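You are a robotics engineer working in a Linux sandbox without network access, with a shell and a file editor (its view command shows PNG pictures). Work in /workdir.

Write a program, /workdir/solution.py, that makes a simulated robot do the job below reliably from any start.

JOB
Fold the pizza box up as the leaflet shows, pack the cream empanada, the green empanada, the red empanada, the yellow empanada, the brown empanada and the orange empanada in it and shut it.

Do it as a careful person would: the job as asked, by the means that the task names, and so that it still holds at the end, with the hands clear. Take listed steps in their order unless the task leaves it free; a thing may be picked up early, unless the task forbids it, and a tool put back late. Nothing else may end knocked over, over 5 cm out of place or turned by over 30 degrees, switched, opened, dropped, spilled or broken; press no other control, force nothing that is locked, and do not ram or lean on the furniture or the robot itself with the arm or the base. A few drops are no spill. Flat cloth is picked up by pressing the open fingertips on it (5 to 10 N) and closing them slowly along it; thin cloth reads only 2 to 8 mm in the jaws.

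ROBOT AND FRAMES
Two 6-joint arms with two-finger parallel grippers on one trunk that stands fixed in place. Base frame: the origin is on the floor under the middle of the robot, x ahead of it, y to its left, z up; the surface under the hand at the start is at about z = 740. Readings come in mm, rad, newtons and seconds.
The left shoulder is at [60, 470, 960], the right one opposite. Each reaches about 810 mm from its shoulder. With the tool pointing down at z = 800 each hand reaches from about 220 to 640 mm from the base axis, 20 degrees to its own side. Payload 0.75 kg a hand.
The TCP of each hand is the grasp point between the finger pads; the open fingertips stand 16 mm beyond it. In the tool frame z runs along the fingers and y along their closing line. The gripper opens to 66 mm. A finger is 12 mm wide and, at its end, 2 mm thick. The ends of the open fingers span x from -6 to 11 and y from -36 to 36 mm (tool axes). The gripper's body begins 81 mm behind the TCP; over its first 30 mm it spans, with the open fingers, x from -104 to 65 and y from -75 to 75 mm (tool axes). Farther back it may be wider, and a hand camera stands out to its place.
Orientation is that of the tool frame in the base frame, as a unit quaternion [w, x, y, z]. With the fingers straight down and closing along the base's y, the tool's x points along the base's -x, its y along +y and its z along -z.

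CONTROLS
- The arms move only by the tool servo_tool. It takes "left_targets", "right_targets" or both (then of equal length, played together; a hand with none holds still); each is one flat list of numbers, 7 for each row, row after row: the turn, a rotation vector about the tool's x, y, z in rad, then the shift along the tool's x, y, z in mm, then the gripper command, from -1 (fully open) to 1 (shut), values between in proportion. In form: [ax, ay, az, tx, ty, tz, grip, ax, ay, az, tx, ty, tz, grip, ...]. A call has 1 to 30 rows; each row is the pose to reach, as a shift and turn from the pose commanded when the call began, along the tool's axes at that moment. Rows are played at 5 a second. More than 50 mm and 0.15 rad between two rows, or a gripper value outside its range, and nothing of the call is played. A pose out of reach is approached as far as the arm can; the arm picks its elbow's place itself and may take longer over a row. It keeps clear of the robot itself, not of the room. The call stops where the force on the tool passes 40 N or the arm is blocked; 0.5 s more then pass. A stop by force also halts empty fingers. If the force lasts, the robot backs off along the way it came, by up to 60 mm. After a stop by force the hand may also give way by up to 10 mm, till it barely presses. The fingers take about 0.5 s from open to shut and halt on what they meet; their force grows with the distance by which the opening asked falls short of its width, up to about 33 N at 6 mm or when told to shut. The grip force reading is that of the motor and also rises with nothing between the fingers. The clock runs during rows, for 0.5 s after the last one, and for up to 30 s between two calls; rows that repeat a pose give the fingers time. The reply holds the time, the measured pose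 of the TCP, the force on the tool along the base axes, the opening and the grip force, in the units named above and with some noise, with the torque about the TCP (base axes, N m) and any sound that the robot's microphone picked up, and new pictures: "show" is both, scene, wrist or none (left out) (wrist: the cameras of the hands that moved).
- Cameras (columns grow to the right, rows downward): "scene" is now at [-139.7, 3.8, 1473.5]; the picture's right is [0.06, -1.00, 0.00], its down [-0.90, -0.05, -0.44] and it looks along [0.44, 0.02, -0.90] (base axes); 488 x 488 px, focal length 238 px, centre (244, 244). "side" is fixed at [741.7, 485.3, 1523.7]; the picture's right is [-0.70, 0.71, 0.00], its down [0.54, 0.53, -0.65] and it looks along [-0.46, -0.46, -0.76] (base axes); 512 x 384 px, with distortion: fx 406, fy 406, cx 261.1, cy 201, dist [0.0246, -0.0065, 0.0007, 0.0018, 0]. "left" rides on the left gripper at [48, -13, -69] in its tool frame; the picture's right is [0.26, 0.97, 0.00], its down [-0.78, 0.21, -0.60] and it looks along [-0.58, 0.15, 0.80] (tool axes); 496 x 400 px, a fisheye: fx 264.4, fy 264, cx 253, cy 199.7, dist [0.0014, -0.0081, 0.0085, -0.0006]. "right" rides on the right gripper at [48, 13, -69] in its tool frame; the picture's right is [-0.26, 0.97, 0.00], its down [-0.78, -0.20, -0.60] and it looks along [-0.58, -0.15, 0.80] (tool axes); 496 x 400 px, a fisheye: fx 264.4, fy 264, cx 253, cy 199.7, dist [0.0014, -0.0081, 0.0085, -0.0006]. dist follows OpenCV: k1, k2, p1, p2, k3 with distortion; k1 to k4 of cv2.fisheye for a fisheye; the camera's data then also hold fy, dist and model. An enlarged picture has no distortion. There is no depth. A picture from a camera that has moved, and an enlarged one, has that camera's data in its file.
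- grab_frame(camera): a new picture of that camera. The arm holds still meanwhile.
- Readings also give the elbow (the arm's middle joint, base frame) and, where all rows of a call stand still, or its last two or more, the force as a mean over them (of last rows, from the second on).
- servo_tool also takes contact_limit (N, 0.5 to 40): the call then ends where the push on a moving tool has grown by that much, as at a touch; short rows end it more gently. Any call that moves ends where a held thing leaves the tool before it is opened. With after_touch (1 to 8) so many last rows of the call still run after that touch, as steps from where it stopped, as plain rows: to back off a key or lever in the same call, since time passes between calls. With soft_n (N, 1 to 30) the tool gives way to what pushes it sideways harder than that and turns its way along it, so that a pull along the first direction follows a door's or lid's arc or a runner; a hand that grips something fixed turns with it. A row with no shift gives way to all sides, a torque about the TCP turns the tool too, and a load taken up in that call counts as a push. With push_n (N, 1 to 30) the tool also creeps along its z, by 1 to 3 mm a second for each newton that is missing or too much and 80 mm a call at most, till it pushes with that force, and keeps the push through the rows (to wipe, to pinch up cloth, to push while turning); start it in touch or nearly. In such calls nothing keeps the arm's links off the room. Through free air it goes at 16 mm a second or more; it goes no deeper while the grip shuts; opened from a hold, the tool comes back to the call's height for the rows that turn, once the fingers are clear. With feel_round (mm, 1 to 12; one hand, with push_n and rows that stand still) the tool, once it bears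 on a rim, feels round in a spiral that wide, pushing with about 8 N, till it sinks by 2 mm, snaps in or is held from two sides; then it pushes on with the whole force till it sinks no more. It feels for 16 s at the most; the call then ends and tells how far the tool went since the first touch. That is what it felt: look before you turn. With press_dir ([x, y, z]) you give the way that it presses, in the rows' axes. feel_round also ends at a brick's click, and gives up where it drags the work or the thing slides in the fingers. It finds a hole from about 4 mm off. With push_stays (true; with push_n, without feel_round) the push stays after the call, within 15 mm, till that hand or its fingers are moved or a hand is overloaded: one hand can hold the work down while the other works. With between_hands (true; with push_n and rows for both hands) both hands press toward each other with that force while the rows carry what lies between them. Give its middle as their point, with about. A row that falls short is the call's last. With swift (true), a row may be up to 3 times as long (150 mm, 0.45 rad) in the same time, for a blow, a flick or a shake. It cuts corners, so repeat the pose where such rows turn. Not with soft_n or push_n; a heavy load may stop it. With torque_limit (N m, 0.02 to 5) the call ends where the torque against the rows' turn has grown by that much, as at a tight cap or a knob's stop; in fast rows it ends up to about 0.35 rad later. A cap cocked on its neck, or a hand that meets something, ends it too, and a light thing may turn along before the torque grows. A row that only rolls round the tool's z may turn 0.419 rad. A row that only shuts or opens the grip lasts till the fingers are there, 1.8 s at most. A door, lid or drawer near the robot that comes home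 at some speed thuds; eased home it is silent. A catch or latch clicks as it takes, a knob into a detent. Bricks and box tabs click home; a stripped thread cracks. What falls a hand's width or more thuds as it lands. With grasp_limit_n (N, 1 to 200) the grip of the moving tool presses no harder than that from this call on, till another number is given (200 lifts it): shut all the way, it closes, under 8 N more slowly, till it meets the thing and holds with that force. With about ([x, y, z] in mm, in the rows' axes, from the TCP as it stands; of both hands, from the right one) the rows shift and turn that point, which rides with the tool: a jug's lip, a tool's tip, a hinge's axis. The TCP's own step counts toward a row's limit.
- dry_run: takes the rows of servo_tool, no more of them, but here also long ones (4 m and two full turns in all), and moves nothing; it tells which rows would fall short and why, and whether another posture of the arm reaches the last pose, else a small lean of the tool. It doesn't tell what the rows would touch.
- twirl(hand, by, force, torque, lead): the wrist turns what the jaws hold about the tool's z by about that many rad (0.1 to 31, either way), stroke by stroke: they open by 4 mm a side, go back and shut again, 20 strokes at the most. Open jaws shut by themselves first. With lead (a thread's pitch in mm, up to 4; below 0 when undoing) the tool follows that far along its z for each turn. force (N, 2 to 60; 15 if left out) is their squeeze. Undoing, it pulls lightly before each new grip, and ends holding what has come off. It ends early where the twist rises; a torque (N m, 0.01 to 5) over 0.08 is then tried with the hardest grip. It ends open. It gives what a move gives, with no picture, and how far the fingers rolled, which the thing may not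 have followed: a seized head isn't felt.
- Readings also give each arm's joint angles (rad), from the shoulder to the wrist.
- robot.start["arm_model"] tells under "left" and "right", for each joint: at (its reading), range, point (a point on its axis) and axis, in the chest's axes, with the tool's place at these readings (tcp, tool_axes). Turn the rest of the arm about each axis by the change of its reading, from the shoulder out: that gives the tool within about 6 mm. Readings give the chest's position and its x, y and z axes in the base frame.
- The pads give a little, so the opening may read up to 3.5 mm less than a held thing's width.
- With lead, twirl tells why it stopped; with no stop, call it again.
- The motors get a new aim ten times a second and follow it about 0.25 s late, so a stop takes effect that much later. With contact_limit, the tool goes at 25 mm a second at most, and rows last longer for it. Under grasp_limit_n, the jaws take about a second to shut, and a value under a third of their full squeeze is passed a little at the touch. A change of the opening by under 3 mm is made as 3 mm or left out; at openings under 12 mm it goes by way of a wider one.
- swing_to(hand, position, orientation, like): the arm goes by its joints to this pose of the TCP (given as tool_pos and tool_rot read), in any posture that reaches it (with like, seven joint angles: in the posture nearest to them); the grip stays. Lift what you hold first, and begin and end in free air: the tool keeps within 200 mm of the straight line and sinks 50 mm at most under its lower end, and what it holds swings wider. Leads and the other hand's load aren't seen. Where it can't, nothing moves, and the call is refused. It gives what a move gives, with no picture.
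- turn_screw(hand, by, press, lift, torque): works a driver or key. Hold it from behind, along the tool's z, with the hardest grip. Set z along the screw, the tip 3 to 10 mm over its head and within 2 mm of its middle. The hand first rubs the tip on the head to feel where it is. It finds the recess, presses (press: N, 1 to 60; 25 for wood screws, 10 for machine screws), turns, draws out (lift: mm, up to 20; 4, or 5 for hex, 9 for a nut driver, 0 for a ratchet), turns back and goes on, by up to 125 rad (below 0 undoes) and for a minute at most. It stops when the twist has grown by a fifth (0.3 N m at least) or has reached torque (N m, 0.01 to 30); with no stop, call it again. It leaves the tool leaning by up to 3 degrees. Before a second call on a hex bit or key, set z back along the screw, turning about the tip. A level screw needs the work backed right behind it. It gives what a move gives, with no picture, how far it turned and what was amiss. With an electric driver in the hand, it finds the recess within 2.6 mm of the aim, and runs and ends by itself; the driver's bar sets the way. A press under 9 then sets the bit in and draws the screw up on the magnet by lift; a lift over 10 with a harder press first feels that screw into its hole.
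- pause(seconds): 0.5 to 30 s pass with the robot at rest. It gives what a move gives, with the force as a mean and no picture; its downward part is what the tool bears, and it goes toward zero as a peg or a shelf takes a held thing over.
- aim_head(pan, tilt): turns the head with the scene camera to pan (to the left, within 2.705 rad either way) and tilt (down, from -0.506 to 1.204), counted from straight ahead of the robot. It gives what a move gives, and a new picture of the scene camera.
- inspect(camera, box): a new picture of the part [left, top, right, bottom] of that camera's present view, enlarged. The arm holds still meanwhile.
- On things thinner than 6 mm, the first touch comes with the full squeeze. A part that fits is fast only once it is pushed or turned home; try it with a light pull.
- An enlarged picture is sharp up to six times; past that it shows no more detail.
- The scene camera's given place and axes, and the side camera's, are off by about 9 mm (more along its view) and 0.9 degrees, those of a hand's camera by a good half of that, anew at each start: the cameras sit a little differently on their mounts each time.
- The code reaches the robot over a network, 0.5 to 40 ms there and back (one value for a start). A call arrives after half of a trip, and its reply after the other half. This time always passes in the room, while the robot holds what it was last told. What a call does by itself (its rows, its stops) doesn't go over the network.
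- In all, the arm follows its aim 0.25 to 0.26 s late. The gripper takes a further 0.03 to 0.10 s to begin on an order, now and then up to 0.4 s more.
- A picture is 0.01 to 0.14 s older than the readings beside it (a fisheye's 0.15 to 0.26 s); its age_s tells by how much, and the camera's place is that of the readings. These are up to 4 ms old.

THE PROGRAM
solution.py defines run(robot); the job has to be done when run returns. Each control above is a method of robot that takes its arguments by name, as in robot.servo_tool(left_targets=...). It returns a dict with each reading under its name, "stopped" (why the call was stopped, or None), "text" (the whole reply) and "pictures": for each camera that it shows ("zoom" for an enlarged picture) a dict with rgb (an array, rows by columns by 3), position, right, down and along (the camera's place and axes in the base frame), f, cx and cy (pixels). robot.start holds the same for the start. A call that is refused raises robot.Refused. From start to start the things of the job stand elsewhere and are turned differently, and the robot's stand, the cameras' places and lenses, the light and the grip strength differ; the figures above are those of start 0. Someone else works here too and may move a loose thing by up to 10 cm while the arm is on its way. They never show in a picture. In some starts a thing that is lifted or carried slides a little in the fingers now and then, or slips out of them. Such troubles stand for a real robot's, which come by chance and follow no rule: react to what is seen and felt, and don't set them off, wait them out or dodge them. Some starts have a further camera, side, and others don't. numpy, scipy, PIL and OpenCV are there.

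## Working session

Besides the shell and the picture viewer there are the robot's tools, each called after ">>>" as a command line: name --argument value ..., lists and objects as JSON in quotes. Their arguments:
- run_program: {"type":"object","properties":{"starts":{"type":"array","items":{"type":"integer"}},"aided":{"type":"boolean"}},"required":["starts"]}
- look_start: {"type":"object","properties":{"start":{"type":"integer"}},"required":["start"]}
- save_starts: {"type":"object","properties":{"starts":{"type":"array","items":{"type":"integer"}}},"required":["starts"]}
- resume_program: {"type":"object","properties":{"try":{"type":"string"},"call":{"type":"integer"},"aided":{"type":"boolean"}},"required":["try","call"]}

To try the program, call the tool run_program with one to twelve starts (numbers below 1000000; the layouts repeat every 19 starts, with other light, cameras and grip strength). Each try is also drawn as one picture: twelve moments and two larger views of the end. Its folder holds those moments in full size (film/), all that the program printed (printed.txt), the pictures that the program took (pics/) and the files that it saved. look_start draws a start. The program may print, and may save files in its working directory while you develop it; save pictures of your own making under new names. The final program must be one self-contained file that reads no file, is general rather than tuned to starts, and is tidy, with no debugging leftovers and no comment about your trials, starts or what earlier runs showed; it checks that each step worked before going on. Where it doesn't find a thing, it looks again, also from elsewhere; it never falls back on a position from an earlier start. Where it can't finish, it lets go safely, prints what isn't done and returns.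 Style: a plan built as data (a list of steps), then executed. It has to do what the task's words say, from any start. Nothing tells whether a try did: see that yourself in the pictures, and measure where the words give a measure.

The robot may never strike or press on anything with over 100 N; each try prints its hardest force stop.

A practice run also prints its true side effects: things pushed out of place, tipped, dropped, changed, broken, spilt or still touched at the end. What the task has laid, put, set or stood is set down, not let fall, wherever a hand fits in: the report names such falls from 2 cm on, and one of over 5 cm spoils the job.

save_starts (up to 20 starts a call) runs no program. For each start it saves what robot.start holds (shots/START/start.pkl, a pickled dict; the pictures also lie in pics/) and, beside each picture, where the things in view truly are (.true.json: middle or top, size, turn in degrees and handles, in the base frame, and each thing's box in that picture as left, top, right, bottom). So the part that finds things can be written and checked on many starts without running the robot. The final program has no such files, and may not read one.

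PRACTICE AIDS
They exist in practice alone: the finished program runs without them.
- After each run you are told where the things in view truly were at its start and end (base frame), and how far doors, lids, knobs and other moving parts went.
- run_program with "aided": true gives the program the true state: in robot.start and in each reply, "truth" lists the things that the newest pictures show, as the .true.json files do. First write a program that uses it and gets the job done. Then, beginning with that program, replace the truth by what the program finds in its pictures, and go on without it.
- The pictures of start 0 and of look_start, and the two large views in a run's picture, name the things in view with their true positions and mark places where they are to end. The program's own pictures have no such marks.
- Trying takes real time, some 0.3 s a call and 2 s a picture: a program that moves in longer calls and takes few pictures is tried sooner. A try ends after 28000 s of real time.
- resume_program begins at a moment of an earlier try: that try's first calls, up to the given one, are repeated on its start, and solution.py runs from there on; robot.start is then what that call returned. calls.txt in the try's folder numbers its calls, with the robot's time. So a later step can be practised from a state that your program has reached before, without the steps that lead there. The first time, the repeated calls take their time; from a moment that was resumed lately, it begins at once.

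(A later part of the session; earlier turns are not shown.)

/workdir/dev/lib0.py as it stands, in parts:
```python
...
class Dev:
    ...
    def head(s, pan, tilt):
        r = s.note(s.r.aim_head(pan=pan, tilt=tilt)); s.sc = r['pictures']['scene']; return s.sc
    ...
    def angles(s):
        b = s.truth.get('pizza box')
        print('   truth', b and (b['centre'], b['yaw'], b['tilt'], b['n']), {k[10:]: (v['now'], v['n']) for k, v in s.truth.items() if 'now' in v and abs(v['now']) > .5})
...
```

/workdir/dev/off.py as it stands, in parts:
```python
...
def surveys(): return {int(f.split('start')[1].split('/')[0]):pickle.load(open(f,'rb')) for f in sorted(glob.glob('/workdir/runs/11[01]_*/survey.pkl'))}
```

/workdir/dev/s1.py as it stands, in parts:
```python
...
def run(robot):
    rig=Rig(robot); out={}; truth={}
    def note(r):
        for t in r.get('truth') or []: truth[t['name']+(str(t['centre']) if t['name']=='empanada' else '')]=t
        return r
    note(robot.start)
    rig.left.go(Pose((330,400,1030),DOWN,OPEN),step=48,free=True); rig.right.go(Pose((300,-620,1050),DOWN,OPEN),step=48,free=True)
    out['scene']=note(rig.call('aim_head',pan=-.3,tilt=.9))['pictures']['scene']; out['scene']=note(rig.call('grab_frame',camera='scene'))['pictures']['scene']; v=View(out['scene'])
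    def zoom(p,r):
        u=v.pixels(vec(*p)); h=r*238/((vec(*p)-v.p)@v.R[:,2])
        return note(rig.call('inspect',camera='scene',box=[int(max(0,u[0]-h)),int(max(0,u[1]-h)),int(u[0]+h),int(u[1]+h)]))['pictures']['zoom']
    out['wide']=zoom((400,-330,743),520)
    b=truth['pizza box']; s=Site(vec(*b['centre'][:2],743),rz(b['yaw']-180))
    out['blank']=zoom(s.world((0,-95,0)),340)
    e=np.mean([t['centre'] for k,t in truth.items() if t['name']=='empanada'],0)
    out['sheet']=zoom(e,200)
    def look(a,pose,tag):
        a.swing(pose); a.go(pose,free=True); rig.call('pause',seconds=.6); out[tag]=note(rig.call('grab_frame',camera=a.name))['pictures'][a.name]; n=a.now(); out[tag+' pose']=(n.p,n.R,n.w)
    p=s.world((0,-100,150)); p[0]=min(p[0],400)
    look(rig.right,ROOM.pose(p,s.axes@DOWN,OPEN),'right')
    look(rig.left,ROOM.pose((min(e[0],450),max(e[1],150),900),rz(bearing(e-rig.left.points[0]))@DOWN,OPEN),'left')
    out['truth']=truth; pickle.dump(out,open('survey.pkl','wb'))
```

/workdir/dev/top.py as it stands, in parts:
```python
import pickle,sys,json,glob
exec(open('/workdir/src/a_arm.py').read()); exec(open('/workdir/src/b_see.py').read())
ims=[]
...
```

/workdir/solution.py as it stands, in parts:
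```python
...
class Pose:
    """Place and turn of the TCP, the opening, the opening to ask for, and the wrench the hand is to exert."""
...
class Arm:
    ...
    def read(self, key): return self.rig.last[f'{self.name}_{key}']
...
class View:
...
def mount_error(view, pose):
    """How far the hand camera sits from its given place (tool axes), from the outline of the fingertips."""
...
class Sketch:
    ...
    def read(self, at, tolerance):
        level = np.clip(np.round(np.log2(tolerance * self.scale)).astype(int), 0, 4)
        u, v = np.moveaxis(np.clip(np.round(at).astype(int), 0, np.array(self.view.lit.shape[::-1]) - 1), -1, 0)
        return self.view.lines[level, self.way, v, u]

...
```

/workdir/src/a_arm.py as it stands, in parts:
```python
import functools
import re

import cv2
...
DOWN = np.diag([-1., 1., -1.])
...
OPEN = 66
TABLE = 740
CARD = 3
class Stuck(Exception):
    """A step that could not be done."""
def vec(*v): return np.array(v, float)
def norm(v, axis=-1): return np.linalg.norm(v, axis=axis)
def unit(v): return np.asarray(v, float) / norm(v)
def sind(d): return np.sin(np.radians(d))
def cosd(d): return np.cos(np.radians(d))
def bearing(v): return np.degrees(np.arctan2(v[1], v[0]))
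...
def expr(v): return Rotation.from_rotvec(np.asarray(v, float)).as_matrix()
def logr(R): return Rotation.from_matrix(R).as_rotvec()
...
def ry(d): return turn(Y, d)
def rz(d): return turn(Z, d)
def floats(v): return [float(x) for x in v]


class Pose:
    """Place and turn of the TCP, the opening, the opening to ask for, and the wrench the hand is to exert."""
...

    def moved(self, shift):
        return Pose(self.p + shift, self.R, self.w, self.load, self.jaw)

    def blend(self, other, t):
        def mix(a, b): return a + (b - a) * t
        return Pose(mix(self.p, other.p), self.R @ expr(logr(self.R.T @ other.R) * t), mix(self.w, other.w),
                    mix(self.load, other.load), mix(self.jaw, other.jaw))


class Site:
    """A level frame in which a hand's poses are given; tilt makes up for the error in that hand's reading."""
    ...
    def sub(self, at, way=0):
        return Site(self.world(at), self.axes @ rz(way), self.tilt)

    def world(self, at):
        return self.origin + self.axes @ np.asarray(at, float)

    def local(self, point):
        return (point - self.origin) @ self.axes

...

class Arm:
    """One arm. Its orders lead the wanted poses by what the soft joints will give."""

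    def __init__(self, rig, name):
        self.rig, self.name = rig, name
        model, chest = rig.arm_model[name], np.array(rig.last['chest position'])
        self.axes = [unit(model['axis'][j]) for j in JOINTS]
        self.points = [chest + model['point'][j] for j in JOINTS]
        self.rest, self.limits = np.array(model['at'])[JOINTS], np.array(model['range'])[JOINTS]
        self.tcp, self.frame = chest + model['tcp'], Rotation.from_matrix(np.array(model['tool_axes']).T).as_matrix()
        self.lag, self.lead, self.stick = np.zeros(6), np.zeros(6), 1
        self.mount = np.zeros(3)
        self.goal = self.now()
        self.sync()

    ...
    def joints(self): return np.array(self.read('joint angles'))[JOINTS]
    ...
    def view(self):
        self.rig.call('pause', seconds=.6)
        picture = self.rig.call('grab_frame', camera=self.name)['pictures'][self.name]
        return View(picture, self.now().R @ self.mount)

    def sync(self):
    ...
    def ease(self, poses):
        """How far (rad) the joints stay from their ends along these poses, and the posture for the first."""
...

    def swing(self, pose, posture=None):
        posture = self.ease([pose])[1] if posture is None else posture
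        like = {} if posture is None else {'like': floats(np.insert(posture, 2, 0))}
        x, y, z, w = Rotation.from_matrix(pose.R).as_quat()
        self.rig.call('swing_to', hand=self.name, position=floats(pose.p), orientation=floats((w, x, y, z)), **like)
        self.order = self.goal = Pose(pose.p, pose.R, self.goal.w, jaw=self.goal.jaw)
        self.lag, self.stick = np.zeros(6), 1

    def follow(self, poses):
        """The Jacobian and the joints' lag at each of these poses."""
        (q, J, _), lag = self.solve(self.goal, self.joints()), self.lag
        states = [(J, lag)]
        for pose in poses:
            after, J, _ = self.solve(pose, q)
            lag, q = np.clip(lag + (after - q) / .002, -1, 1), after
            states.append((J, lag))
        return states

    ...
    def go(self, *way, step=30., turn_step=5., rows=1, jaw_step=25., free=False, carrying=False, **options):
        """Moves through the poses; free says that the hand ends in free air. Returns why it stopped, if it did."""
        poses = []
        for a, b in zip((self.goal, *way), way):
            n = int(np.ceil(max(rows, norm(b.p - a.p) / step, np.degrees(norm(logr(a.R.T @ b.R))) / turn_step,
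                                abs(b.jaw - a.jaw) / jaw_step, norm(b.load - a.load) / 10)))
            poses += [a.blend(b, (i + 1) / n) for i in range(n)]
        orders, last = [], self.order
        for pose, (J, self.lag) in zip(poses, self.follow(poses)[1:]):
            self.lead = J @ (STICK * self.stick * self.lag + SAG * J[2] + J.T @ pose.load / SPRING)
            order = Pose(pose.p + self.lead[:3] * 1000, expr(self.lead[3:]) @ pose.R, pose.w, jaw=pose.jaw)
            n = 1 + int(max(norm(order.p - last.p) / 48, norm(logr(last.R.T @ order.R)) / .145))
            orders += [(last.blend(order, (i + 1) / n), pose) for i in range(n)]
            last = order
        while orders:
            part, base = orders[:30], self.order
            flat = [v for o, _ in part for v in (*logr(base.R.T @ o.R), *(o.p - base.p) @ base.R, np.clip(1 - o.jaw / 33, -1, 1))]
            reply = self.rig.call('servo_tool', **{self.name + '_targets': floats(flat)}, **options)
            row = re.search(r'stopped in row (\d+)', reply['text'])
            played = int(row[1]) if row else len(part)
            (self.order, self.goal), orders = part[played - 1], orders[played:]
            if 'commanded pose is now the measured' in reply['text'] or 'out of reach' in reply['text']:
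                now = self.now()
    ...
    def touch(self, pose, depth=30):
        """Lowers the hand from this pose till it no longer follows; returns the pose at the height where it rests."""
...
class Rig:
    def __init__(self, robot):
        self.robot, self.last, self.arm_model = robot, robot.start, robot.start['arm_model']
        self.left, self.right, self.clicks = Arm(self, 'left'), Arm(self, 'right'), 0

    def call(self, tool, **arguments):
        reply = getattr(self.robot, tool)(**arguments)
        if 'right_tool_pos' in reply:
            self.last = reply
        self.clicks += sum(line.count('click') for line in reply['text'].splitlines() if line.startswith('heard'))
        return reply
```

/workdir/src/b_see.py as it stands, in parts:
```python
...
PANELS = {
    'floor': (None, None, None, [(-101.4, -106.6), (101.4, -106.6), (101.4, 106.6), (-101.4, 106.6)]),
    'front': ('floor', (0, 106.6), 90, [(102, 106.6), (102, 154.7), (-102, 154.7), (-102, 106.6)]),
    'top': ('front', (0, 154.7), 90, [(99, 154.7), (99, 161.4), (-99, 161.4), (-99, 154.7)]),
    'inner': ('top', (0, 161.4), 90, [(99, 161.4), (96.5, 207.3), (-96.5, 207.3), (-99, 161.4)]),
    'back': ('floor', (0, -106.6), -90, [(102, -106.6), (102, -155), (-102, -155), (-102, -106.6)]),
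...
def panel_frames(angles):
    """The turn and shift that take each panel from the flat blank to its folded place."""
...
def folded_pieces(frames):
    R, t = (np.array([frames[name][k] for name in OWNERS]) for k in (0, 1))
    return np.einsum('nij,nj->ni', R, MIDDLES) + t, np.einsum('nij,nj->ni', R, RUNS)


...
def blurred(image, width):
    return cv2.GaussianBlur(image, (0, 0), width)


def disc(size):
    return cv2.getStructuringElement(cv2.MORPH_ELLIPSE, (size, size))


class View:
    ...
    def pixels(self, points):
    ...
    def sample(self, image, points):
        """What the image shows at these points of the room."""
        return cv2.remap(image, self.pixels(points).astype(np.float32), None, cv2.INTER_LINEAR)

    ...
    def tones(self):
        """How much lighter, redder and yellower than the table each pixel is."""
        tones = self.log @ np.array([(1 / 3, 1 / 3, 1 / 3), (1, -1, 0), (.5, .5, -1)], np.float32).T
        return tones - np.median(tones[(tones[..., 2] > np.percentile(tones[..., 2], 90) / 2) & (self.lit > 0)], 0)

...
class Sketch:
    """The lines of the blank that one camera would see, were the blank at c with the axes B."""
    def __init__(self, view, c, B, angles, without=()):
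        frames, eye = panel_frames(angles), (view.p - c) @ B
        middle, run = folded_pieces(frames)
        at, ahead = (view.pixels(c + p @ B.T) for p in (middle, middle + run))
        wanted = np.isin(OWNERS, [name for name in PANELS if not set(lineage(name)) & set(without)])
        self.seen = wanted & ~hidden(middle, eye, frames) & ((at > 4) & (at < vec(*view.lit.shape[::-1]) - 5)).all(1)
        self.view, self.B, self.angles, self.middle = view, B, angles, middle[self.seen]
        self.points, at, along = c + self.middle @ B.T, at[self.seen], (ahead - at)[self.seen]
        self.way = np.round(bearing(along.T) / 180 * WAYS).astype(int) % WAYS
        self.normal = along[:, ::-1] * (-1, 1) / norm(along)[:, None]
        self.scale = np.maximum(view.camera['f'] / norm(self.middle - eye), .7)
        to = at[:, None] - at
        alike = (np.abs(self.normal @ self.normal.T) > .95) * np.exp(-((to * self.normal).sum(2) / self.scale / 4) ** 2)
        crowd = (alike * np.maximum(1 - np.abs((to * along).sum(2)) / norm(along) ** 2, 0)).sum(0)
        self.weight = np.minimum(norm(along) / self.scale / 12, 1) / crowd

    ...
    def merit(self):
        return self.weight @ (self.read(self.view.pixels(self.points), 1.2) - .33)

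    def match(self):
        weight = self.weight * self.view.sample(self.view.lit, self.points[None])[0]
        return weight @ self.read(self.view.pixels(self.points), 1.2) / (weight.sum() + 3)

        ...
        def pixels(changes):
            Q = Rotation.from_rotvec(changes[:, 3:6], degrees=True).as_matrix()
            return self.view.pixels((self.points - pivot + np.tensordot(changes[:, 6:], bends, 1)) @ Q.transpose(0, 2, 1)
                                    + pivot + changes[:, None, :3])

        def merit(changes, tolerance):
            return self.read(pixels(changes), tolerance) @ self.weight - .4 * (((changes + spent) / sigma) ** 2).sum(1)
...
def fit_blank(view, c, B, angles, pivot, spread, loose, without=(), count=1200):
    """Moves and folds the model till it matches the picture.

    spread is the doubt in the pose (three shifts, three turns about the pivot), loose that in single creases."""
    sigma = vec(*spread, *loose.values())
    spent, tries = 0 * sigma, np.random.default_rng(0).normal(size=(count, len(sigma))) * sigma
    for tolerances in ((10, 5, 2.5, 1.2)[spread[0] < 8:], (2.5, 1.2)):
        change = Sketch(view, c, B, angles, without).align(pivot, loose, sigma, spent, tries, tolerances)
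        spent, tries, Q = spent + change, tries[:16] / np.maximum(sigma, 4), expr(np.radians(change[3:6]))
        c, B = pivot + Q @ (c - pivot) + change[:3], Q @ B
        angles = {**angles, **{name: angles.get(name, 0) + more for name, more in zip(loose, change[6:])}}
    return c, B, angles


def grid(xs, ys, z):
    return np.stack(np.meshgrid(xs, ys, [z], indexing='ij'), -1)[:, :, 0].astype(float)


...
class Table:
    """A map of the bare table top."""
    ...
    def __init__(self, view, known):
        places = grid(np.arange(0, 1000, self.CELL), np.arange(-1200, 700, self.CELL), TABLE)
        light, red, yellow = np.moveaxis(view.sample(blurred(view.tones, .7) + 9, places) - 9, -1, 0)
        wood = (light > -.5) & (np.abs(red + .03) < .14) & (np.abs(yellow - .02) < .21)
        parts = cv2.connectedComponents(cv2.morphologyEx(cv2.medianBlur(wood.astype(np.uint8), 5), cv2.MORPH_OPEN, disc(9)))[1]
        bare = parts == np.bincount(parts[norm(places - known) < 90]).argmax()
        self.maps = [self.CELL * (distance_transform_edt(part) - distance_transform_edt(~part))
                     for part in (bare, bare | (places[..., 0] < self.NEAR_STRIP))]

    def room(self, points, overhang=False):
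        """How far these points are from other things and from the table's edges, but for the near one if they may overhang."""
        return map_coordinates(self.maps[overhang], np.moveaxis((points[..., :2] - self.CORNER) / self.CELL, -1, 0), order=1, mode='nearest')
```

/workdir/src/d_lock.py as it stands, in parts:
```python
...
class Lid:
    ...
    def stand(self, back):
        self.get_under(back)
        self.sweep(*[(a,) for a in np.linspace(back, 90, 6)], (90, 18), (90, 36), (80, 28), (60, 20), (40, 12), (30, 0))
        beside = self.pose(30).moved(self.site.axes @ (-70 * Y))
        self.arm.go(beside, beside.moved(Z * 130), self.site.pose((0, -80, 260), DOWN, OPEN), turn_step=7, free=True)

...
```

```bash
cd /workdir; head -14 runs/097_start4/printed.txt | cut -c1-150; sed -n '/^def run/,$p' runs/097_start4/solution.py | head -8; for r in 095 096; do echo "-- $r"; cut -c1-140 runs/${r}_start4/printed.txt | grep -v sweep | tail -24;  sed -n '/^def run/,$p' runs/${r}_start4/solution.py | tail -n +3; done
```

```text
  [1612] heard: click, click
    1613 ridge | 90 81 100 90 90 89 89 14' -3' [356, -221, 744] -8 1 | [-47. -14.  48.] w0 g17 F[ 5. -4. 38.]
    1615 ease | 89 83 96 90 90 89 89 14' -3' [355, -221, 742] -8 0 | [ 60. -13.  13.] w34 g0 F[-4. -3.  1.]
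[355, -212, 741] -8 fs=89 ns=89 fw=96' nw=94' flap=96' front=89 top=90 inner=90 back=14' lid=-3' ffe=90 nfe=90 fbe=102 nbe=94'
SAVED 1618 locked [355, -212, 741] -8 fs=89 ns=89 fw=96' nw=94' flap=96' front=89 top=90 inner=90 back=14' lid=-3' ffe=90 nfe=90 fbe=102 nbe=94'
  [1625] weak fit (111, np.float64(0.37))
    1631 floor | 89 90 90 90 90 89 89 10' -3' [350, -207, 748] -9 3 | [-48. -82.  15.] w0 g19 F[ 1. -2. 23.]
    1633 under | 89 90 90 90' 90 89' 89 10' -2 [350, -206, 746] -9 2 | [ -24. -333.   31.] w66 g0 F[ 2. -1. -3.]
    1635 sweep (np.float64(14.0),) | 90 10' -2 96 96 94' 89 [350, -206, 745] -9 2 | [ -21. -328.   38.] w66 g0 F[ 2. -2. -2.]
    1637 sweep (np.float64(29.2),) | 90 10' -0 96 96 94' 89 [350, -206, 745] -9 2 | [ -17. -300.  106.] w66 g0 F[-1.  0. -1.]
    1639 sweep (np.float64(44.4),) | 90 10' 2 96 96' 94' 89 [350, -206, 745] -9 2 | [ -21. -265.  152.] w66 g0 F[ 1. -3. -2.]
    1641 sweep (np.float64(59.599999999999994),) | 90 10' 5 96 96' 94' 89 [350, -206, 745] -9 2 | [ -21. -220.  186.] w66 g0 F[ 2. -2. -2.]
    1643 sweep (np.float64(74.8),) | 90 10' 8 96 96' 94' 89 [350, -206, 746] -9 2 | [ -22. -167.  210.] w66 g0 F[ 0. -1. -2.]
    1645 sweep (np.float64(90.0),) | 90 10' 10 96 96' 94' 89 [350, -206, 745] -9 2 | [ -19. -109.  221.] w66 g0 F[ 0. -1. -1.]
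def run(robot):
    aided(); rig,box=restore(robot,'096_start4',1606); a,l=rig.right,rig.left
    h=object.__new__(Helper); h.box,h.arm,h.site,h.lean=box,l,box.ls,box.hl; r=Roll(box,box.rs)
    h.over_ridge(); h.press_ridge(35)
    if not rig.clicks: r.seat()
    r.let_go(); h.leave()
    print(scene(rig)); save(rig,box,'locked')
    box.sight(a,(0,-150),DOWN); box.rs=box.site; h=Helper(box); box.ls=h.site; h.hold_floor()
-- 095
    1580 hold 11 | 94 30 58 90' 115 79 79 14 -3' [355, -220, 741] -8 0 | [-44.   7.  32.] w49 g6 F[0. 0. 8.]
    1582 hold 11 | 94 30 59 90' 115 80 80 14 -3' [355, -220, 741] -8 0 | [-45.   7.  32.] w49 g5 F[-0. -0. 10.]
    1584 hold 10 | 93 30 60 90' 115 80 80 14 -3' [355, -220, 741] -8 0 | [-45.   7.  32.] w48 g4 F[-3.  5. 10.]
    1593 press | 93 30 65 114 115 82 82 14' -3' [355, -220, 741] -8 0 | [ 59. -31.  49.] w45 g3 F[-1. -3. 22.]
    1595 press | 92 30 67 114 115 83 83 14' -3' [355, -220, 741] -8 0 | [ 59. -30.  47.] w45 g2 F[-4. -8. 26.]
  [1596] stopped in row 4 (left hand): the held thing left the tool; the commanded pose is now the measured one
    1597 press | 92 26 74 113 114 84 84 14' -3' [357, -222, 741] -7 0 | [ 59. -29.  47.] w44 g1 F[0. 0. 2.]
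    1599 press | 92 32 68 114 114 85 85 14' -3' [357, -222, 741] -7 0 | [ 59. -30.  46.] w44 g2 F[-1. -3. 18.]
    1601 press | 91 32 70 113 114 86 86 14' -3' [365, -218, 741] -3 0 | [ 61. -20.  45.] w45 g3 F[ 0. -8. 15.]
    1603 press | 91 35 68 114 114 86 87 14' -3' [365, -218, 741] -3 0 | [ 61. -21.  44.] w43 g0 F[ 4.  5. 14.]
    1605 press | 91 35 69 114 114 87 87 14' -3' [365, -218, 741] -3 0 | [ 61. -20.  43.] w45 g3 F[-1. -7. 15.]
    1607 press | 91 36 71 113 114 88 88 14' -3' [365, -218, 741] -3 0 | [ 61. -20.  42.] w44 g0 F[ 1. -2. 14.]
False
SAVED 1607 pinched [365, -218, 741] -3 fs=88 ns=88 fw=96' nw=94' flap=96' front=91 top=36 inner=71 back=14' lid=-3' ffe=113 nfe=114 fbe=102 
    1612 ridge | 85 62 67 89 89 87 87 14' -3' [364, -217, 741] -3 0 | [-44. -13.  50.] w0 g18 F[-1.  2. 20.]
    1614 ridge | 86 65 65 89 89 87 87 14' -3' [364, -217, 742] -3 0 | [-44. -14.  49.] w0 g18 F[ 1.  3. 27.]
    1616 seat | 89 78 90 90 90 88 88 14' -3' [341, -223, 741] -1 0 | [ 45. -12.  25.] w14 g24 F[ 4. 12. -1.]
    1618 seat | 91 74 93 92 92 88 88 14' -3' [341, -223, 742] -1 0 | [ 42. -14.  23.] w16 g24 F[ 3. 13. -0.]
    1620 seat | 91 73 96 92 92 88 88 14' -3' [340, -223, 742] -1 0 | [ 45. -13.  26.] w13 g24 F[-5.  4. -0.]
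  [1621] stopped in row 2 (left hand): the force on the tool passed its limit at 40 N (the readings are from after the stop); the commanded
    1622 ridge | 90 69 111 90 90 88 88 14' -3' [341, -226, 742] -1 0 | [-52. -23.  53.] w0 g0 F[-1. -1.  1.]
    1624 ease | 84 49 79 89 89 87 87 14' -3' [351, -213, 741] -1 0 | [53. -9. 38.] w34 g0 F[1. 0. 1.]
[353, -212, 741] -10 fs=82 ns=83 fw=96' nw=94' flap=96' front=55 top=43 inner=67 back=14' lid=-3' ffe=86 nfe=83 fbe=102 nbe=94'
SAVED 1629 locked [353, -212, 741] -10 fs=82 ns=83 fw=96' nw=94' flap=96' front=55 top=43 inner=67 back=14' lid=-3' ffe=86 nfe=83 fbe=102 nb
    l.go(l.goal.moved(vec(0,80,60)),free=True)
    box.drag(a,(0,-60),vec(390,-265,743)); print(brief(rig))
    for n in ('far side','near side'):
        f=Flap(box,n); f.flatten(f.sight(3),96); f.sight(3); print(f.log,brief(rig))
    save(rig,box,'sides')
    an=Anchor(box,(-35,0)); h=Helper(box); h.hold(); an.lift(); box.ls,box.hl=h.site,h.lean
    box.sight(a,(60,-20),DOWN); box.rs=box.site; r=Roll(box,box.site); print(r.turn_down()); save(rig,box,'pinched'); h.over_ridge(); h.press_ridge(20); h.press_ridge(33)
    if not rig.clicks: r.seat()
    if not rig.clicks: h.press_ridge(50)
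    r.let_go(); h.leave()
    print(scene(rig)); zoom(rig,box.site.world((0,-50,60)),70); save(rig,box,'locked')
-- 096
    1575 stand | 86 35 55 107' 108 78 77 14 -3' [360, -217, 741] -8 0 | [-44.  11.  32.] w66 g0 F[-3. 10.  2.]
    1577 hold 11 | 94 32 53 107' 116 79 79 14 -3' [359, -219, 741] -8 0 | [-45.   6.  33.] w50 g6 F[1. 3. 4.]
    1579 hold 12 | 93 32 55 107' 115 79 79 14 -3' [359, -219, 741] -8 0 | [-44.   7.  33.] w49 g3 F[ 3. -4.  4.]
    1581 hold 12 | 91 32 58 107' 112 79 79 14 -3' [359, -219, 741] -8 0 | [-45.   8.  32.] w48 g3 F[ 1. -3.  7.]
    1583 hold 10 | 92 32 59 107' 115 80 80 14 -3' [359, -219, 741] -8 0 | [-45.   7.  31.] w48 g2 F[-3.  5.  9.]
    1591 lifted | 89 34 63 110 112 83 83 14' -3' [373, -220, 762] -3 12 | [ 62. -28.  62.] w66 g0 F[-0. -2. -8.]
  [1592] stopped in row 9 (left hand): the held thing left the tool; the commanded pose is now the measured one
    1593 freed | 84 37 65 106 107 83 83 14' -3' [357, -227, 741] -8 0 | [ 59. -66.  85.] w66 g0 F[-2.  0. -1.]
    1597 press | 84 49 83 89 89 88 88 14' -3' [356, -225, 741] -6 0 | [ 50. -26.  32.] w44 g0 F[ 1. -0.  4.]
    1599 pinch | 87 53 96 89 89 88 88 14' -3' [359, -224, 741] -6 0 | [ 58. -23.  17.] w30 g1 F[-1.  0.  2.]
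    1601 pinch | 89 56 104 90 90 88 88 14' -3' [359, -225, 742] -7 0 | [ 60. -17.  16.] w21 g2 F[-4. -4.  0.]
    1603 pinch | 90 60 115 90 90 88 88 14' -3' [360, -224, 742] -8 0 | [62. -8. 16.] w12 g2 F[-4. -4.  1.]
    1605 pinch | 90 61 118 90 90 88 88 14' -3' [359, -224, 742] -8 0 | [61. -6. 16.] w8 g15 F[-3. -4.  1.]
SAVED 1606 pinched [359, -224, 742] -8 fs=88 ns=88 fw=96' nw=94' flap=96' front=90 top=61 inner=118 back=14' lid=-3' ffe=90 nfe=90 fbe=102 n
    1610 ridge | 90 62 118 90 90 88 88 14' -3' [356, -220, 742] -8 0 | [-47. -15.  51.] w0 g18 F[ 2. -6.  9.]
    1612 ridge | 90 63 117 90 90 88 88 14' -3' [355, -220, 741] -8 0 | [-48. -15.  50.] w0 g17 F[ 1.  2. 22.]
    1614 seat | 90 72 108 90 90 88 88 14' -3' [356, -219, 741] -8 0 | [57. -1. 13.] w9 g24 F[1. 2. 4.]
    1616 seat | 90 78 103 90 90 89 89 14' -3' [356, -218, 741] -8 0 | [55. -0. 11.] w11 g24 F[2. 3. 3.]
    1618 seat | 90 78 102 90 90 89 89 14' -3' [356, -218, 741] -8 0 | [57. -1. 13.] w9 g24 F[-5. -5.  0.]
  [1619] stopped in row 2 (left hand): the force on the tool passed its limit at 41 N (the readings are from after the stop); the commanded
    1620 ridge | 90 79 102 90 90 89 89 14' -3' [356, -218, 741] -8 0 | [-50. -19.  53.] w0 g0 F[-0. -0.  1.]
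    1622 ease | 90 73 106 90 90 88 88 14' -3' [357, -219, 741] -8 0 | [ 58. -15.  13.] w34 g0 F[-2. -3.  1.]
[357, -219, 741] -8 fs=88 ns=88 fw=96' nw=94' flap=96' front=90 top=73 inner=106 back=14' lid=-3' ffe=90 nfe=90 fbe=102 nbe=94'
SAVED 1627 locked [357, -219, 741] -8 fs=88 ns=88 fw=96' nw=94' flap=96' front=90 top=73 inner=106 back=14' lid=-3' ffe=90 nfe=90 fbe=102 nb
    an=Anchor(box,(-35,0)); h=Helper(box); h.hold(); an.lift(); box.ls,box.hl=h.site,h.lean
    box.sight(a,(60,-20),DOWN); box.rs=box.site; r=Roll(box,box.site); r.free_ears()
    if not r.turn_down(): return
    save(rig,box,'pinched'); h.over_ridge(); h.press_ridge(20); h.press_ridge(33)
    if not rig.clicks: r.seat()
    if not rig.clicks: h.press_ridge(50)
    r.let_go(); h.leave()
    print(scene(rig)); zoom(rig,box.site.world((0,-50,60)),70); save(rig,box,'locked')
```

```bash
cd /workdir; grep -h "tip_tray(" runs/*/solution.py | grep -v "def " | sort | uniq | cut -c1-220; grep -h "Tuck(" runs/*/solution.py | grep -v class | sort | uniq | cut -c1-200; grep -h "back ear land" runs/09[0-3]*/printed.txt | tail -2 | cut -c1-420; cat > tmp/a.py <<'E'
exec(open('/workdir/dev/off.py').read())
S=surveys()
for n,s in list(S.items())[:8]:
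    o=''; t0=time.time()
    for k in ('right','left'):
        m,q=mount_error(View(s[k]),Pose(*s[k+' pose'])); o+=' %s %.2f'%(m,q)
    print(n,o,'%.1f'%(time.time()-t0))
E
python3 tmp/a.py; ls runs/110_start19/pics | head -20 | tr '\n' ' '; df -h /workdir | tail -1
```

```text
    an=Anchor(box,(0,-138)); h=Helper(box); h.tip_tray(78,an); print(scene(rig),trueback(rig))
    an=Anchor(box,(0,-140)); h=Helper(box); h.tip_tray(50); an.lift(); h.leave(); print(scene(rig)); save(rig,box,'tipped')
    an=Anchor(box,(0,-140)); h=Helper(box); h.tip_tray(62,an); h.leave(); print(scene(rig)); save(rig,box,'tipped')
    for n in ('far back ear','near back ear'): Tuck(box,n).fold(88)
    near back ear land [-3.3 -3.3 -0.9] |72,90 w64 g0 F[-1. -2. 23.] |72,88 w48 g0 F[-4. -1. 23.] |115,88 w27 g0 F[-3. -2. 24.] |132,88 w14 g14 F[ 2. -5. 36.] => seen 74 true 74
    near back ear land [-2.  -2.3 -0.5] |74,88 w65 g0 F[ 0.  1. 22.] |74,88 w49 g0 F[-0. -2. 21.] |116,88 w28 g0 F[ 3.  1. 23.] |123,88 w25 g0 F[ 3.  2. 20.] => seen 76 true 76
19  [-4.8 -5.2  3.8] 0.54 [ 7.8 -3.5 -7.8] 0.26 0.4
20  [-4.   0.5  3.8] 0.48 [ 7.5  2.5 -2.2] 0.18 0.3
21  [-3.   4.  15.8] 0.36 [-1.2  4.2  0.5] 0.36 0.3
22  [ 5. -3.  6.] 0.51 [ 6.2 -2.  -5.2] 0.04 0.3
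23  [ 0.2 -5.   1.5] 0.58 [1.  1.2 3.5] 0.24 0.3
24  [ 2.5 -2.5  3. ] 0.47 [-1.8  2.2  7. ] 0.33 0.3
25  [-2.8 -2.8 -0.5] 0.49 [ 6.8 -7.5 -5.2] 0.23 0.3
26  [ 0.2 -0.2 -1.8] 0.45 [ 3.   1.8 -9.5] 0.32 0.3
000_left.json 000_left.png 000_right.json 000_right.png 000_scene.json 000_scene.png 000_side.json 000_side.png 003_scene.json 003_scene.png 004_scene.json 004_scene.png 005_zoom.json 005_zoom.png 006_zoom.json 006_zoom.png 007_zoom.json 007_zoom.png 011_right.json 011_right.png /dev/vda        252G  2.4G   79G   3% /
```

```bash
cd /workdir; mkdir -p old/src2; cp src/* old/src2/; python3 - <<'E'
s=open('src/a_arm.py').read()
s=s.replace('''import functools
import re
''','''import collections
import functools
import itertools
import re
''')
s=s.replace('''

class Arm:''','''
BODY = np.array([(x, y, z) for z in (-81, -111) for x, y in ((-104, 0), (65, 0), (0, 75), (0, -75))])
PLATFORM_X, PLATFORM_Z = 185, 865
PARK = {'left': vec(330, 400, 1030), 'right': vec(300, -620, 1050)}


class Arm:''')
s=s.replace('''        self.mount = np.zeros(3)
''','''        self.mount, self.mount_merit = np.zeros(3), -1
        self.error, self.errors = np.zeros(6), []
''')
s=s.replace('''        return View(picture, self.now().R @ self.mount)
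''','''        if self.mount_merit < .42 and self.now().w > OPEN - 3:
            self.mount, self.mount_merit = max((self.mount, self.mount_merit), mount_error(View(picture), self.now()), key=last)
        return View(picture, self.now().R @ self.mount)

    def note_error(self, error):
        self.error = error
        self.errors.append((self.goal, error))

    def likely_error(self):
        """The shift and turn by which this hand's reading was off in poses like the present one."""
        weights = [.02 + np.exp(-2 * norm(logr(pose.R.T @ self.goal.R)) ** 2 - (norm(pose.p - self.goal.p) / 200) ** 2)
                   for pose, _ in self.errors]
        return np.average([error for _, error in self.errors], 0, weights) if weights else self.error
''')
s=s.replace('''def floats(v): return [float(x) for x in v]
''','''def floats(v): return [float(x) for x in v]
def first(items): return items[0]
def last(items): return items[-1]
''')
s=s.replace('''        orders, last = [], self.order
''','''        orders, before = [], self.order
''').replace('''            n = 1 + int(max(norm(order.p - last.p) / 48, norm(logr(last.R.T @ order.R)) / .145))
            orders += [(last.blend(order, (i + 1) / n), pose) for i in range(n)]
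            last = order
''','''            n = 1 + int(max(norm(order.p - before.p) / 48, norm(logr(before.R.T @ order.R)) / .145))
            orders += [(before.blend(order, (i + 1) / n), pose) for i in range(n)]
            before = order
''')
s=s.replace('''    def moved(self, shift):''','''    def clears_platform(self):
        x, _, z = (self.p + BODY @ self.R.T).T
        return ((x > PLATFORM_X) | (z > PLATFORM_Z)).all()

    def moved(self, shift):''')
a=s.index('    def swing('); b=s.index('    def follow(')
s=s[:a]+'''    def travel(self, pose, posture=None):
        """Goes to a pose in free air, over all that stands on the table and with the wrist wound as in this posture."""
        posture, here = self.ease([pose])[1] if posture is None else posture, self.goal
        if posture is None:
            raise Stuck(f'the {self.name} hand does not reach that far')
        if np.abs(posture - self.joints())[[3, 5]].max() > 1.2 or norm(pose.p - here.p) > 130:
            start, end = (Pose((*at.p[:2], max(at.p[2], self.rig.overhead)), at.R, OPEN) for at in (here, pose))
            if start.p[2] > here.p[2] + 10:
                self.go(start, step=45, free=True)
            x, y, z, w = Rotation.from_matrix(end.R).as_quat()
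            self.rig.call('swing_to', hand=self.name, position=floats(end.p), orientation=floats((w, x, y, z)),
                          like=floats(np.insert(posture, 2, 0)))
            self.order = self.goal = Pose(end.p, end.R, self.goal.w, jaw=self.goal.jaw)
            self.lag, self.stick = np.zeros(6), 1
        self.go(pose, step=40, free=True, grasp_limit_n=200)

    def park(self):
        if norm(self.goal.p - PARK[self.name]) > 30:
            self.travel(Pose(PARK[self.name], DOWN, OPEN))

    def withdraw(self):
        """Lets go and backs out along the fingers from wherever the hand is."""
        now, self.stick = self.now(), 1
        if now.p[2] < self.rig.overhead - 10:
            w = min(now.w + 14, OPEN)
            self.go(Pose(now.p, now.R, w), Pose(now.p - 80 * now.R[:, 2], now.R, w), step=12, rows=3, free=True)

'''+s[b:]
s=s.replace('''        self.left, self.right, self.clicks = Arm(self, 'left'), Arm(self, 'right'), 0
''','''        self.arms = self.left, self.right = Arm(self, 'left'), Arm(self, 'right')
        self.clicks, self.overhead = 0, TABLE + 150
''')
open('src/a_arm.py','w').write(s)

s=open('src/b_see.py').read()
s=s.replace("self.view, self.B, self.angles, self.middle = view, B, angles, middle[self.seen]","self.view, self.c, self.B, self.angles, self.middle = view, c, B, angles, middle[self.seen]")
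s=s.replace("    return c, B, angles\n","    return Sketch(view, c, B, angles, without)\n")
a=s.index("        light, red, yellow ="); b=s.index("        self.maps =")
s=s[:a]+'''        tones, on_card = view.sample(blurred(view.tones, .7) + 9, places), norm(places - known) < 90
        light, red, yellow = np.moveaxis(tones - np.median(tones[on_card], 0), -1, 0)
        wood = (light > -.3) & (np.abs(red - .3 * yellow + .04) < .1) & (np.abs(yellow) < .2)
        parts = cv2.connectedComponents(cv2.morphologyEx(cv2.medianBlur(wood.astype(np.uint8), 5), cv2.MORPH_OPEN, disc(21)))[1]
        bare = (cv2.dilate((parts == np.bincount(parts[on_card]).argmax()).astype(np.uint8), disc(5)) > 0) & (wood | (parts > 0))
'''+s[b:]
open('src/b_see.py','w').write(s)
E
cat > src/c_box.py <<'E'


# ---------------------------------------------------------------- the box as it is known

MIDDLE = vec(0, -90, 0)


class Head:
    """The scene camera, kept on the work."""

    def __init__(self, rig):
        self.rig, self.Q, self.shift = rig, np.eye(3), np.zeros(3)
        rig.call('aim_head', pan=-.3, tilt=.9)
        self.whole()

    def whole(self):
        self.picture = self.rig.call('grab_frame', camera='scene')['pictures']['scene']
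        return View(self.picture, self.shift, self.Q)

    def zoom(self, place, radius):
        view = View(self.picture, self.shift, self.Q)
        half = radius * self.picture['f'] / ((place - view.p) @ view.R[:, 2])
        at = np.clip(view.pixels(place), half, len(view.rgb) - half)
        reply = self.rig.call('inspect', camera='scene', box=[int(v) for v in (*at - half, *at + half)])
        return View(reply['pictures']['zoom'], self.shift, self.Q)

    def correct(self, sketch, site):
        """Puts the camera's place right, given where the blank that it saw truly lies."""
        Q = site.axes @ sketch.B.T
        self.Q, self.shift = Q @ self.Q, Q @ (self.shift - sketch.c) + site.origin


class Box:
    """Where the blank lies and how its creases stand. doubts holds the range of each crease that has to be measured anew."""

    def __init__(self, rig):
        self.rig, self.head, self.table = rig, Head(rig), None
        self.site, self.angles, self.doubts = Site(vec(400, -280, TABLE + CARD)), dict.fromkeys(PANELS, 0), {}
        self.empanadas = {}

    def site_for(self, arm):
        return Site(self.site.origin + arm.error[:3], self.site.axes, expr(arm.error[3:]))

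    def fit(self, view, c, B, pivot, spread, count=1200):
        unknown = [name for name, (low, high) in self.doubts.items() if high - low > 24]
        loose = {name: 2.5 for name, angle in self.angles.items() if angle > 5 and name not in unknown}
        return fit_blank(view, c, B, self.angles, pivot, spread, loose, unknown, count)

    def track(self, at=MIDDLE, radius=340, spread=(14, 14, .5, .2, .2, 3.5)):
        """Follows the box with the scene camera; returns the sketch that fits, if one does."""
        place = self.site.world(at)
        sketch = self.fit(self.head.zoom(place, radius), self.site.origin, self.site.axes, place, spread, 2400)
        if sketch.match() < .48:
            return None
        self.site = Site(vec(*sketch.c[:2], TABLE + CARD), rz(bearing(sketch.B[:, 0])))
        return sketch

    def search(self):
        """Takes the hands out of the way and looks for the box all over the table."""
        for arm in self.rig.arms:
            arm.park()
        place = self.site.world(MIDDLE)
        sketch = self.table and self.track()
        for radius in (520, 420, 640):
            if not sketch:
                view = self.head.zoom(place, radius)
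                best = max((self.fit(view, place - rz(yaw) @ MIDDLE, rz(yaw), place, (90, 130, .1, .05, .05, 5), 6000)
                            for yaw in range(-60, 61, 12)), key=Sketch.merit)
                self.site = Site(best.c, best.B)
                sketch = self.track() if self.table else self.track(spread=(8, 8, 12, .7, .7, 2))
        if not sketch:
            raise Stuck('the box is not to be seen')
        self.measure(sketch, keep_doubts=True)
        return sketch

    def look(self, arm, spread=(5, 5, 3, 1.3, 1.3, 1), least=.42):
        """Learns from this hand's camera how far its reading is off; returns the sketch that fits, if one does."""
        view, tip, error = arm.view(), arm.now().tip(), arm.likely_error()
        tilt, spread = expr(error[3:]), spread if arm.errors else (16, 16, 8, 3, 3, 3.5)
        sketch = self.fit(view, tip + tilt @ (self.site.origin + error[:3] - tip), tilt @ self.site.axes, tip, spread, 200 * spread[0])
        if sketch.match() < least:
            return None
        origin = tip - self.site.axes @ ((tip - sketch.c) @ sketch.B)
        arm.note_error(np.r_[origin - self.site.origin, logr(sketch.B @ self.site.axes.T)])
        return sketch

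    def measure(self, *sketches, keep_doubts=False):
        """Gives each doubtful crease the angle that fits these pictures best."""
        found, names = {}, [name for name in PANELS if name in self.doubts]
        for i, name in enumerate(names):
            tried = np.arange(self.doubts[name][0], self.doubts[name][1] + 1, 2)
            merits = [sum(Sketch(k.view, k.c, k.B, {**k.angles, **found, name: angle}, names[i + 1:]).merit() for k in sketches)
                      for angle in tried]
            weights = np.exp(np.array(merits) - max(merits)) * (np.abs(tried - tried[np.argmax(merits)]) < 7)
            found[name] = np.average(tried, weights=weights)
        self.angles.update(found)
        self.doubts = self.doubts if keep_doubts else {}
        self.rig.overhead = TABLE + max(150, self.outline()[:, 2].max() + 75)

    def doubt(self, name, down, up):
        self.doubts[name] = (self.angles[name] - down, self.angles[name] + up)

    def outline(self):
        return folded_pieces(panel_frames(self.angles))[0][::4]

    def sight(self, arm, at, R, posture=None, high=170):
        """Finds the box from above a place on it, with the tool turned as it will work there; returns that hand's site."""
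        for back, higher in ((50, 0), (60, 10), (100, 40)):
            place = vec(*at, high + higher) + R[:, 0] * (1, 1, 0) * back
            arm.travel(self.site_for(arm).pose(place, R, OPEN), posture)
            far = self.track(vec(0, np.clip(at[1], -240, 30), 0), 240)
            near = self.look(arm, (8, 8, 4, 1.5, 1.5, 1.5), .42 if far else .54)
            if near:
                self.measure(*filter(None, (far, near)))
                return self.site_for(arm)
            if not far:
                break
        raise Stuck('the box is not where it was')


def survey(box):
    arm = box.rig.right
    sketch = box.search()
    box.sight(arm, MIDDLE[:2], DOWN)
    shift = arm.error[:3] * (1, 1, 0)
    box.site = Site(box.site.origin + shift, box.site.axes)
    box.head.correct(sketch, box.site)
    arm.errors.clear()
    arm.note_error(arm.error - np.r_[shift, 0, 0, 0])
    arm.park()
    box.table = Table(box.head.whole(), box.site.origin)


# ---------------------------------------------------------------- sliding the box to where a step has room and reach

# places on the blank to which the right fingertips must get, and where the left ones work
Need = collections.namedtuple('Need', 'right left', defaults=[()])


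def placed(places, points):
    """Where these points of the blank lie for each of its places (x, y, turn)."""
    (x, y, yaw), (u, v) = places.T[..., None], np.array(points, float).T[:2]
    return np.stack([x + u * cosd(yaw) - v * sind(yaw), y + u * sind(yaw) + v * cosd(yaw)], -1)


def strain(box, places, need, spare=0):
    """How badly each place suits the hands, in mm of room or reach that are lacking."""
    tips = placed(places, need.right)
    reach = norm(tips - box.rig.right.points[0][:2])
    lacks = [4 - box.table.room(tips), 16 - box.table.room(tips, True), 226 - tips[..., 0], reach - 565, 225 - reach]
    total = sum(np.maximum(lack.max(1) + spare, 0) for lack in lacks)
    if need.left:
        tips = placed(places, need.left)
        reach = norm(tips - box.rig.left.points[0][:2]).max(1)
        total += (np.maximum(spare - box.table.room(tips, True).min(1), 0) + np.maximum(reach - 640, 0) / 25
                  + np.maximum(np.abs(places[:, 2]) - 12 + spare / 2, 0))
    return total


def crowding(box, places, spare=0):
    """How far, in each place, the box would run into other things or hang over the table's edge."""
    lacks = [3 - box.table.room(placed(places, box.outline()), True), 50 - box.table.room(placed(places, [(0, 0), (0, -200)]))]
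    return sum(np.maximum(lack.max(1) + spare, 0) for lack in lacks)


def drag(box, to):
    """Presses on the card and slides it, unturned, till its origin is at this place."""
    arm = box.rig.right
    shoulder = arm.points[0][:2]

    def awkward(at):
        ends = box.site.world(at)[:2] + [(0, 0), to - box.site.origin[:2]]
        return np.abs(norm(ends - shoulder) - 390).max() + 3 * max(290 - ends[:, 0].min(), 0)
    start = min((vec(u, v, 0) for u in (0, -35, 35) for v in (-50, 0, 30)), key=awkward)
    site = box.sight(arm, start[:2], DOWN)
    end = start + box.site.local(vec(*to, TABLE + CARD))
    arm.go(site.pose(start + Z * 20, DOWN, 10), free=True)
    down = Z * site.local(arm.touch(site.pose(start + Z * 8, DOWN, 10)).tip())[2]
    force = unit(end - start) * 5 - Z * 14
    arm.go(*(site.pose(at + down, DOWN, 10, force=force) for at in (start, end)), site.pose(end + down, DOWN, 10),
           site.pose(end + Z * 20, DOWN, 10), step=12)
    arm.go(site.pose(end + Z * 150, DOWN, 10), free=True)
    if not box.track():
        box.search()


def swivel(box, wall, yaw):
    """Pinches a standing side wall and turns the box about the middle of its floor."""
    arm, (place, way, _) = box.rig.right, FLAPS[wall]

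    def pose(site, roll, up, w, by=0):
        angle = box.angles[wall]
        return site.sub((0, 0, 0), by).sub((place[0], -30, 0), way).pose(
            (up * cosd(angle), 0, up * sind(angle)), ry(87 - angle) @ rz(roll) @ DOWN, w, jaw=0 if w == CARD else w)
    turns = np.linspace(0, yaw - bearing(box.site.axes[:, 0]), 7)
    (_, posture), roll = max(((arm.ease([pose(box.site, roll, 20, CARD, by) for by in turns]), roll) for roll in (90, -90)),
                             key=lambda choice: choice[0][0])
    site = box.sight(arm, (place[0] - 20 * cosd(way), -30), rz(way + roll) @ DOWN, posture)
    arm.go(pose(site, roll, 70, 36), pose(site, roll, 22, 30), free=True)
    arm.go(pose(site, roll, 22, CARD), rows=4)
    arm.go(*(pose(site, roll, 22, CARD, by) for by in turns), turn_step=3)
    arm.go(*(pose(site, roll, up, 30, turns[-1]) for up in (22, 70)), rows=3, free=True)
    box.sight(arm, (0, -30), rz(way + roll) @ DOWN) if False else None
    box.site = box.site.sub((0, 0, 0), turns[-1])
    arm.go(Pose(box.site.world((0, 0, 170)), arm.goal.R, OPEN), free=True)
    if not box.track():
        box.search()


def arrange(box, needs):
    """Brings the box to where the first of these needs is met, and as many as may be of those that follow."""
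    walls = [name for name in ('far side', 'near side') if box.angles[name] > 55]
    spots = grid(np.arange(260, 580, 8), np.arange(-540, -30, 8), 0).reshape(-1, 3)
    for _ in range(7):
        here = vec(*box.site.origin[:2], bearing(box.site.axes[:, 0]))
        places = np.concatenate([spots + Z * yaw for yaw in (here[2], *(range(-24, 25, 4) if walls else ()))])
        way = norm((places - here)[:, :2]) / 400 + .6 * (places[:, 2] != here[2]) + np.abs(places[:, 2]) / 40
        later = sum(np.minimum(strain(box, places, need, 8), 30) * .04 * .7 ** i for i, need in enumerate(needs[1:4]))
        goal = places[(strain(box, places, needs[0], 10) + crowding(box, places, 8) + way + later).argmin()]
        both = np.array([here, goal])
        now, then = strain(box, both, needs[0]) + crowding(box, both)
        if now < then + 2 or (norm(goal - here) < 9 and goal[2] == here[2]):
            return
        if abs(goal[2] - here[2]) > 3:
            def trouble(wall):
                need = Need([(FLAPS[wall][0][0] * 1.45, -30)])
                return norm((spots - here)[:, :2]) / 4 + sum(strain(box, spots + Z * yaw, need) + crowding(box, spots + Z * yaw)
                                                             for yaw in np.linspace(here[2], goal[2], 3))
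            wall = min(walls, key=lambda name: trouble(name).min())
            goal[:2] = spots[trouble(wall).argmin(), :2]
            if norm((goal - here)[:2]) < 16:
                swivel(box, wall, goal[2])
                continue
        drag(box, goal[:2])
    raise Stuck('the box could not be slid into reach')
E
sed -i '/if False else None/d' src/c_box.py
```

```text
(no output)
```

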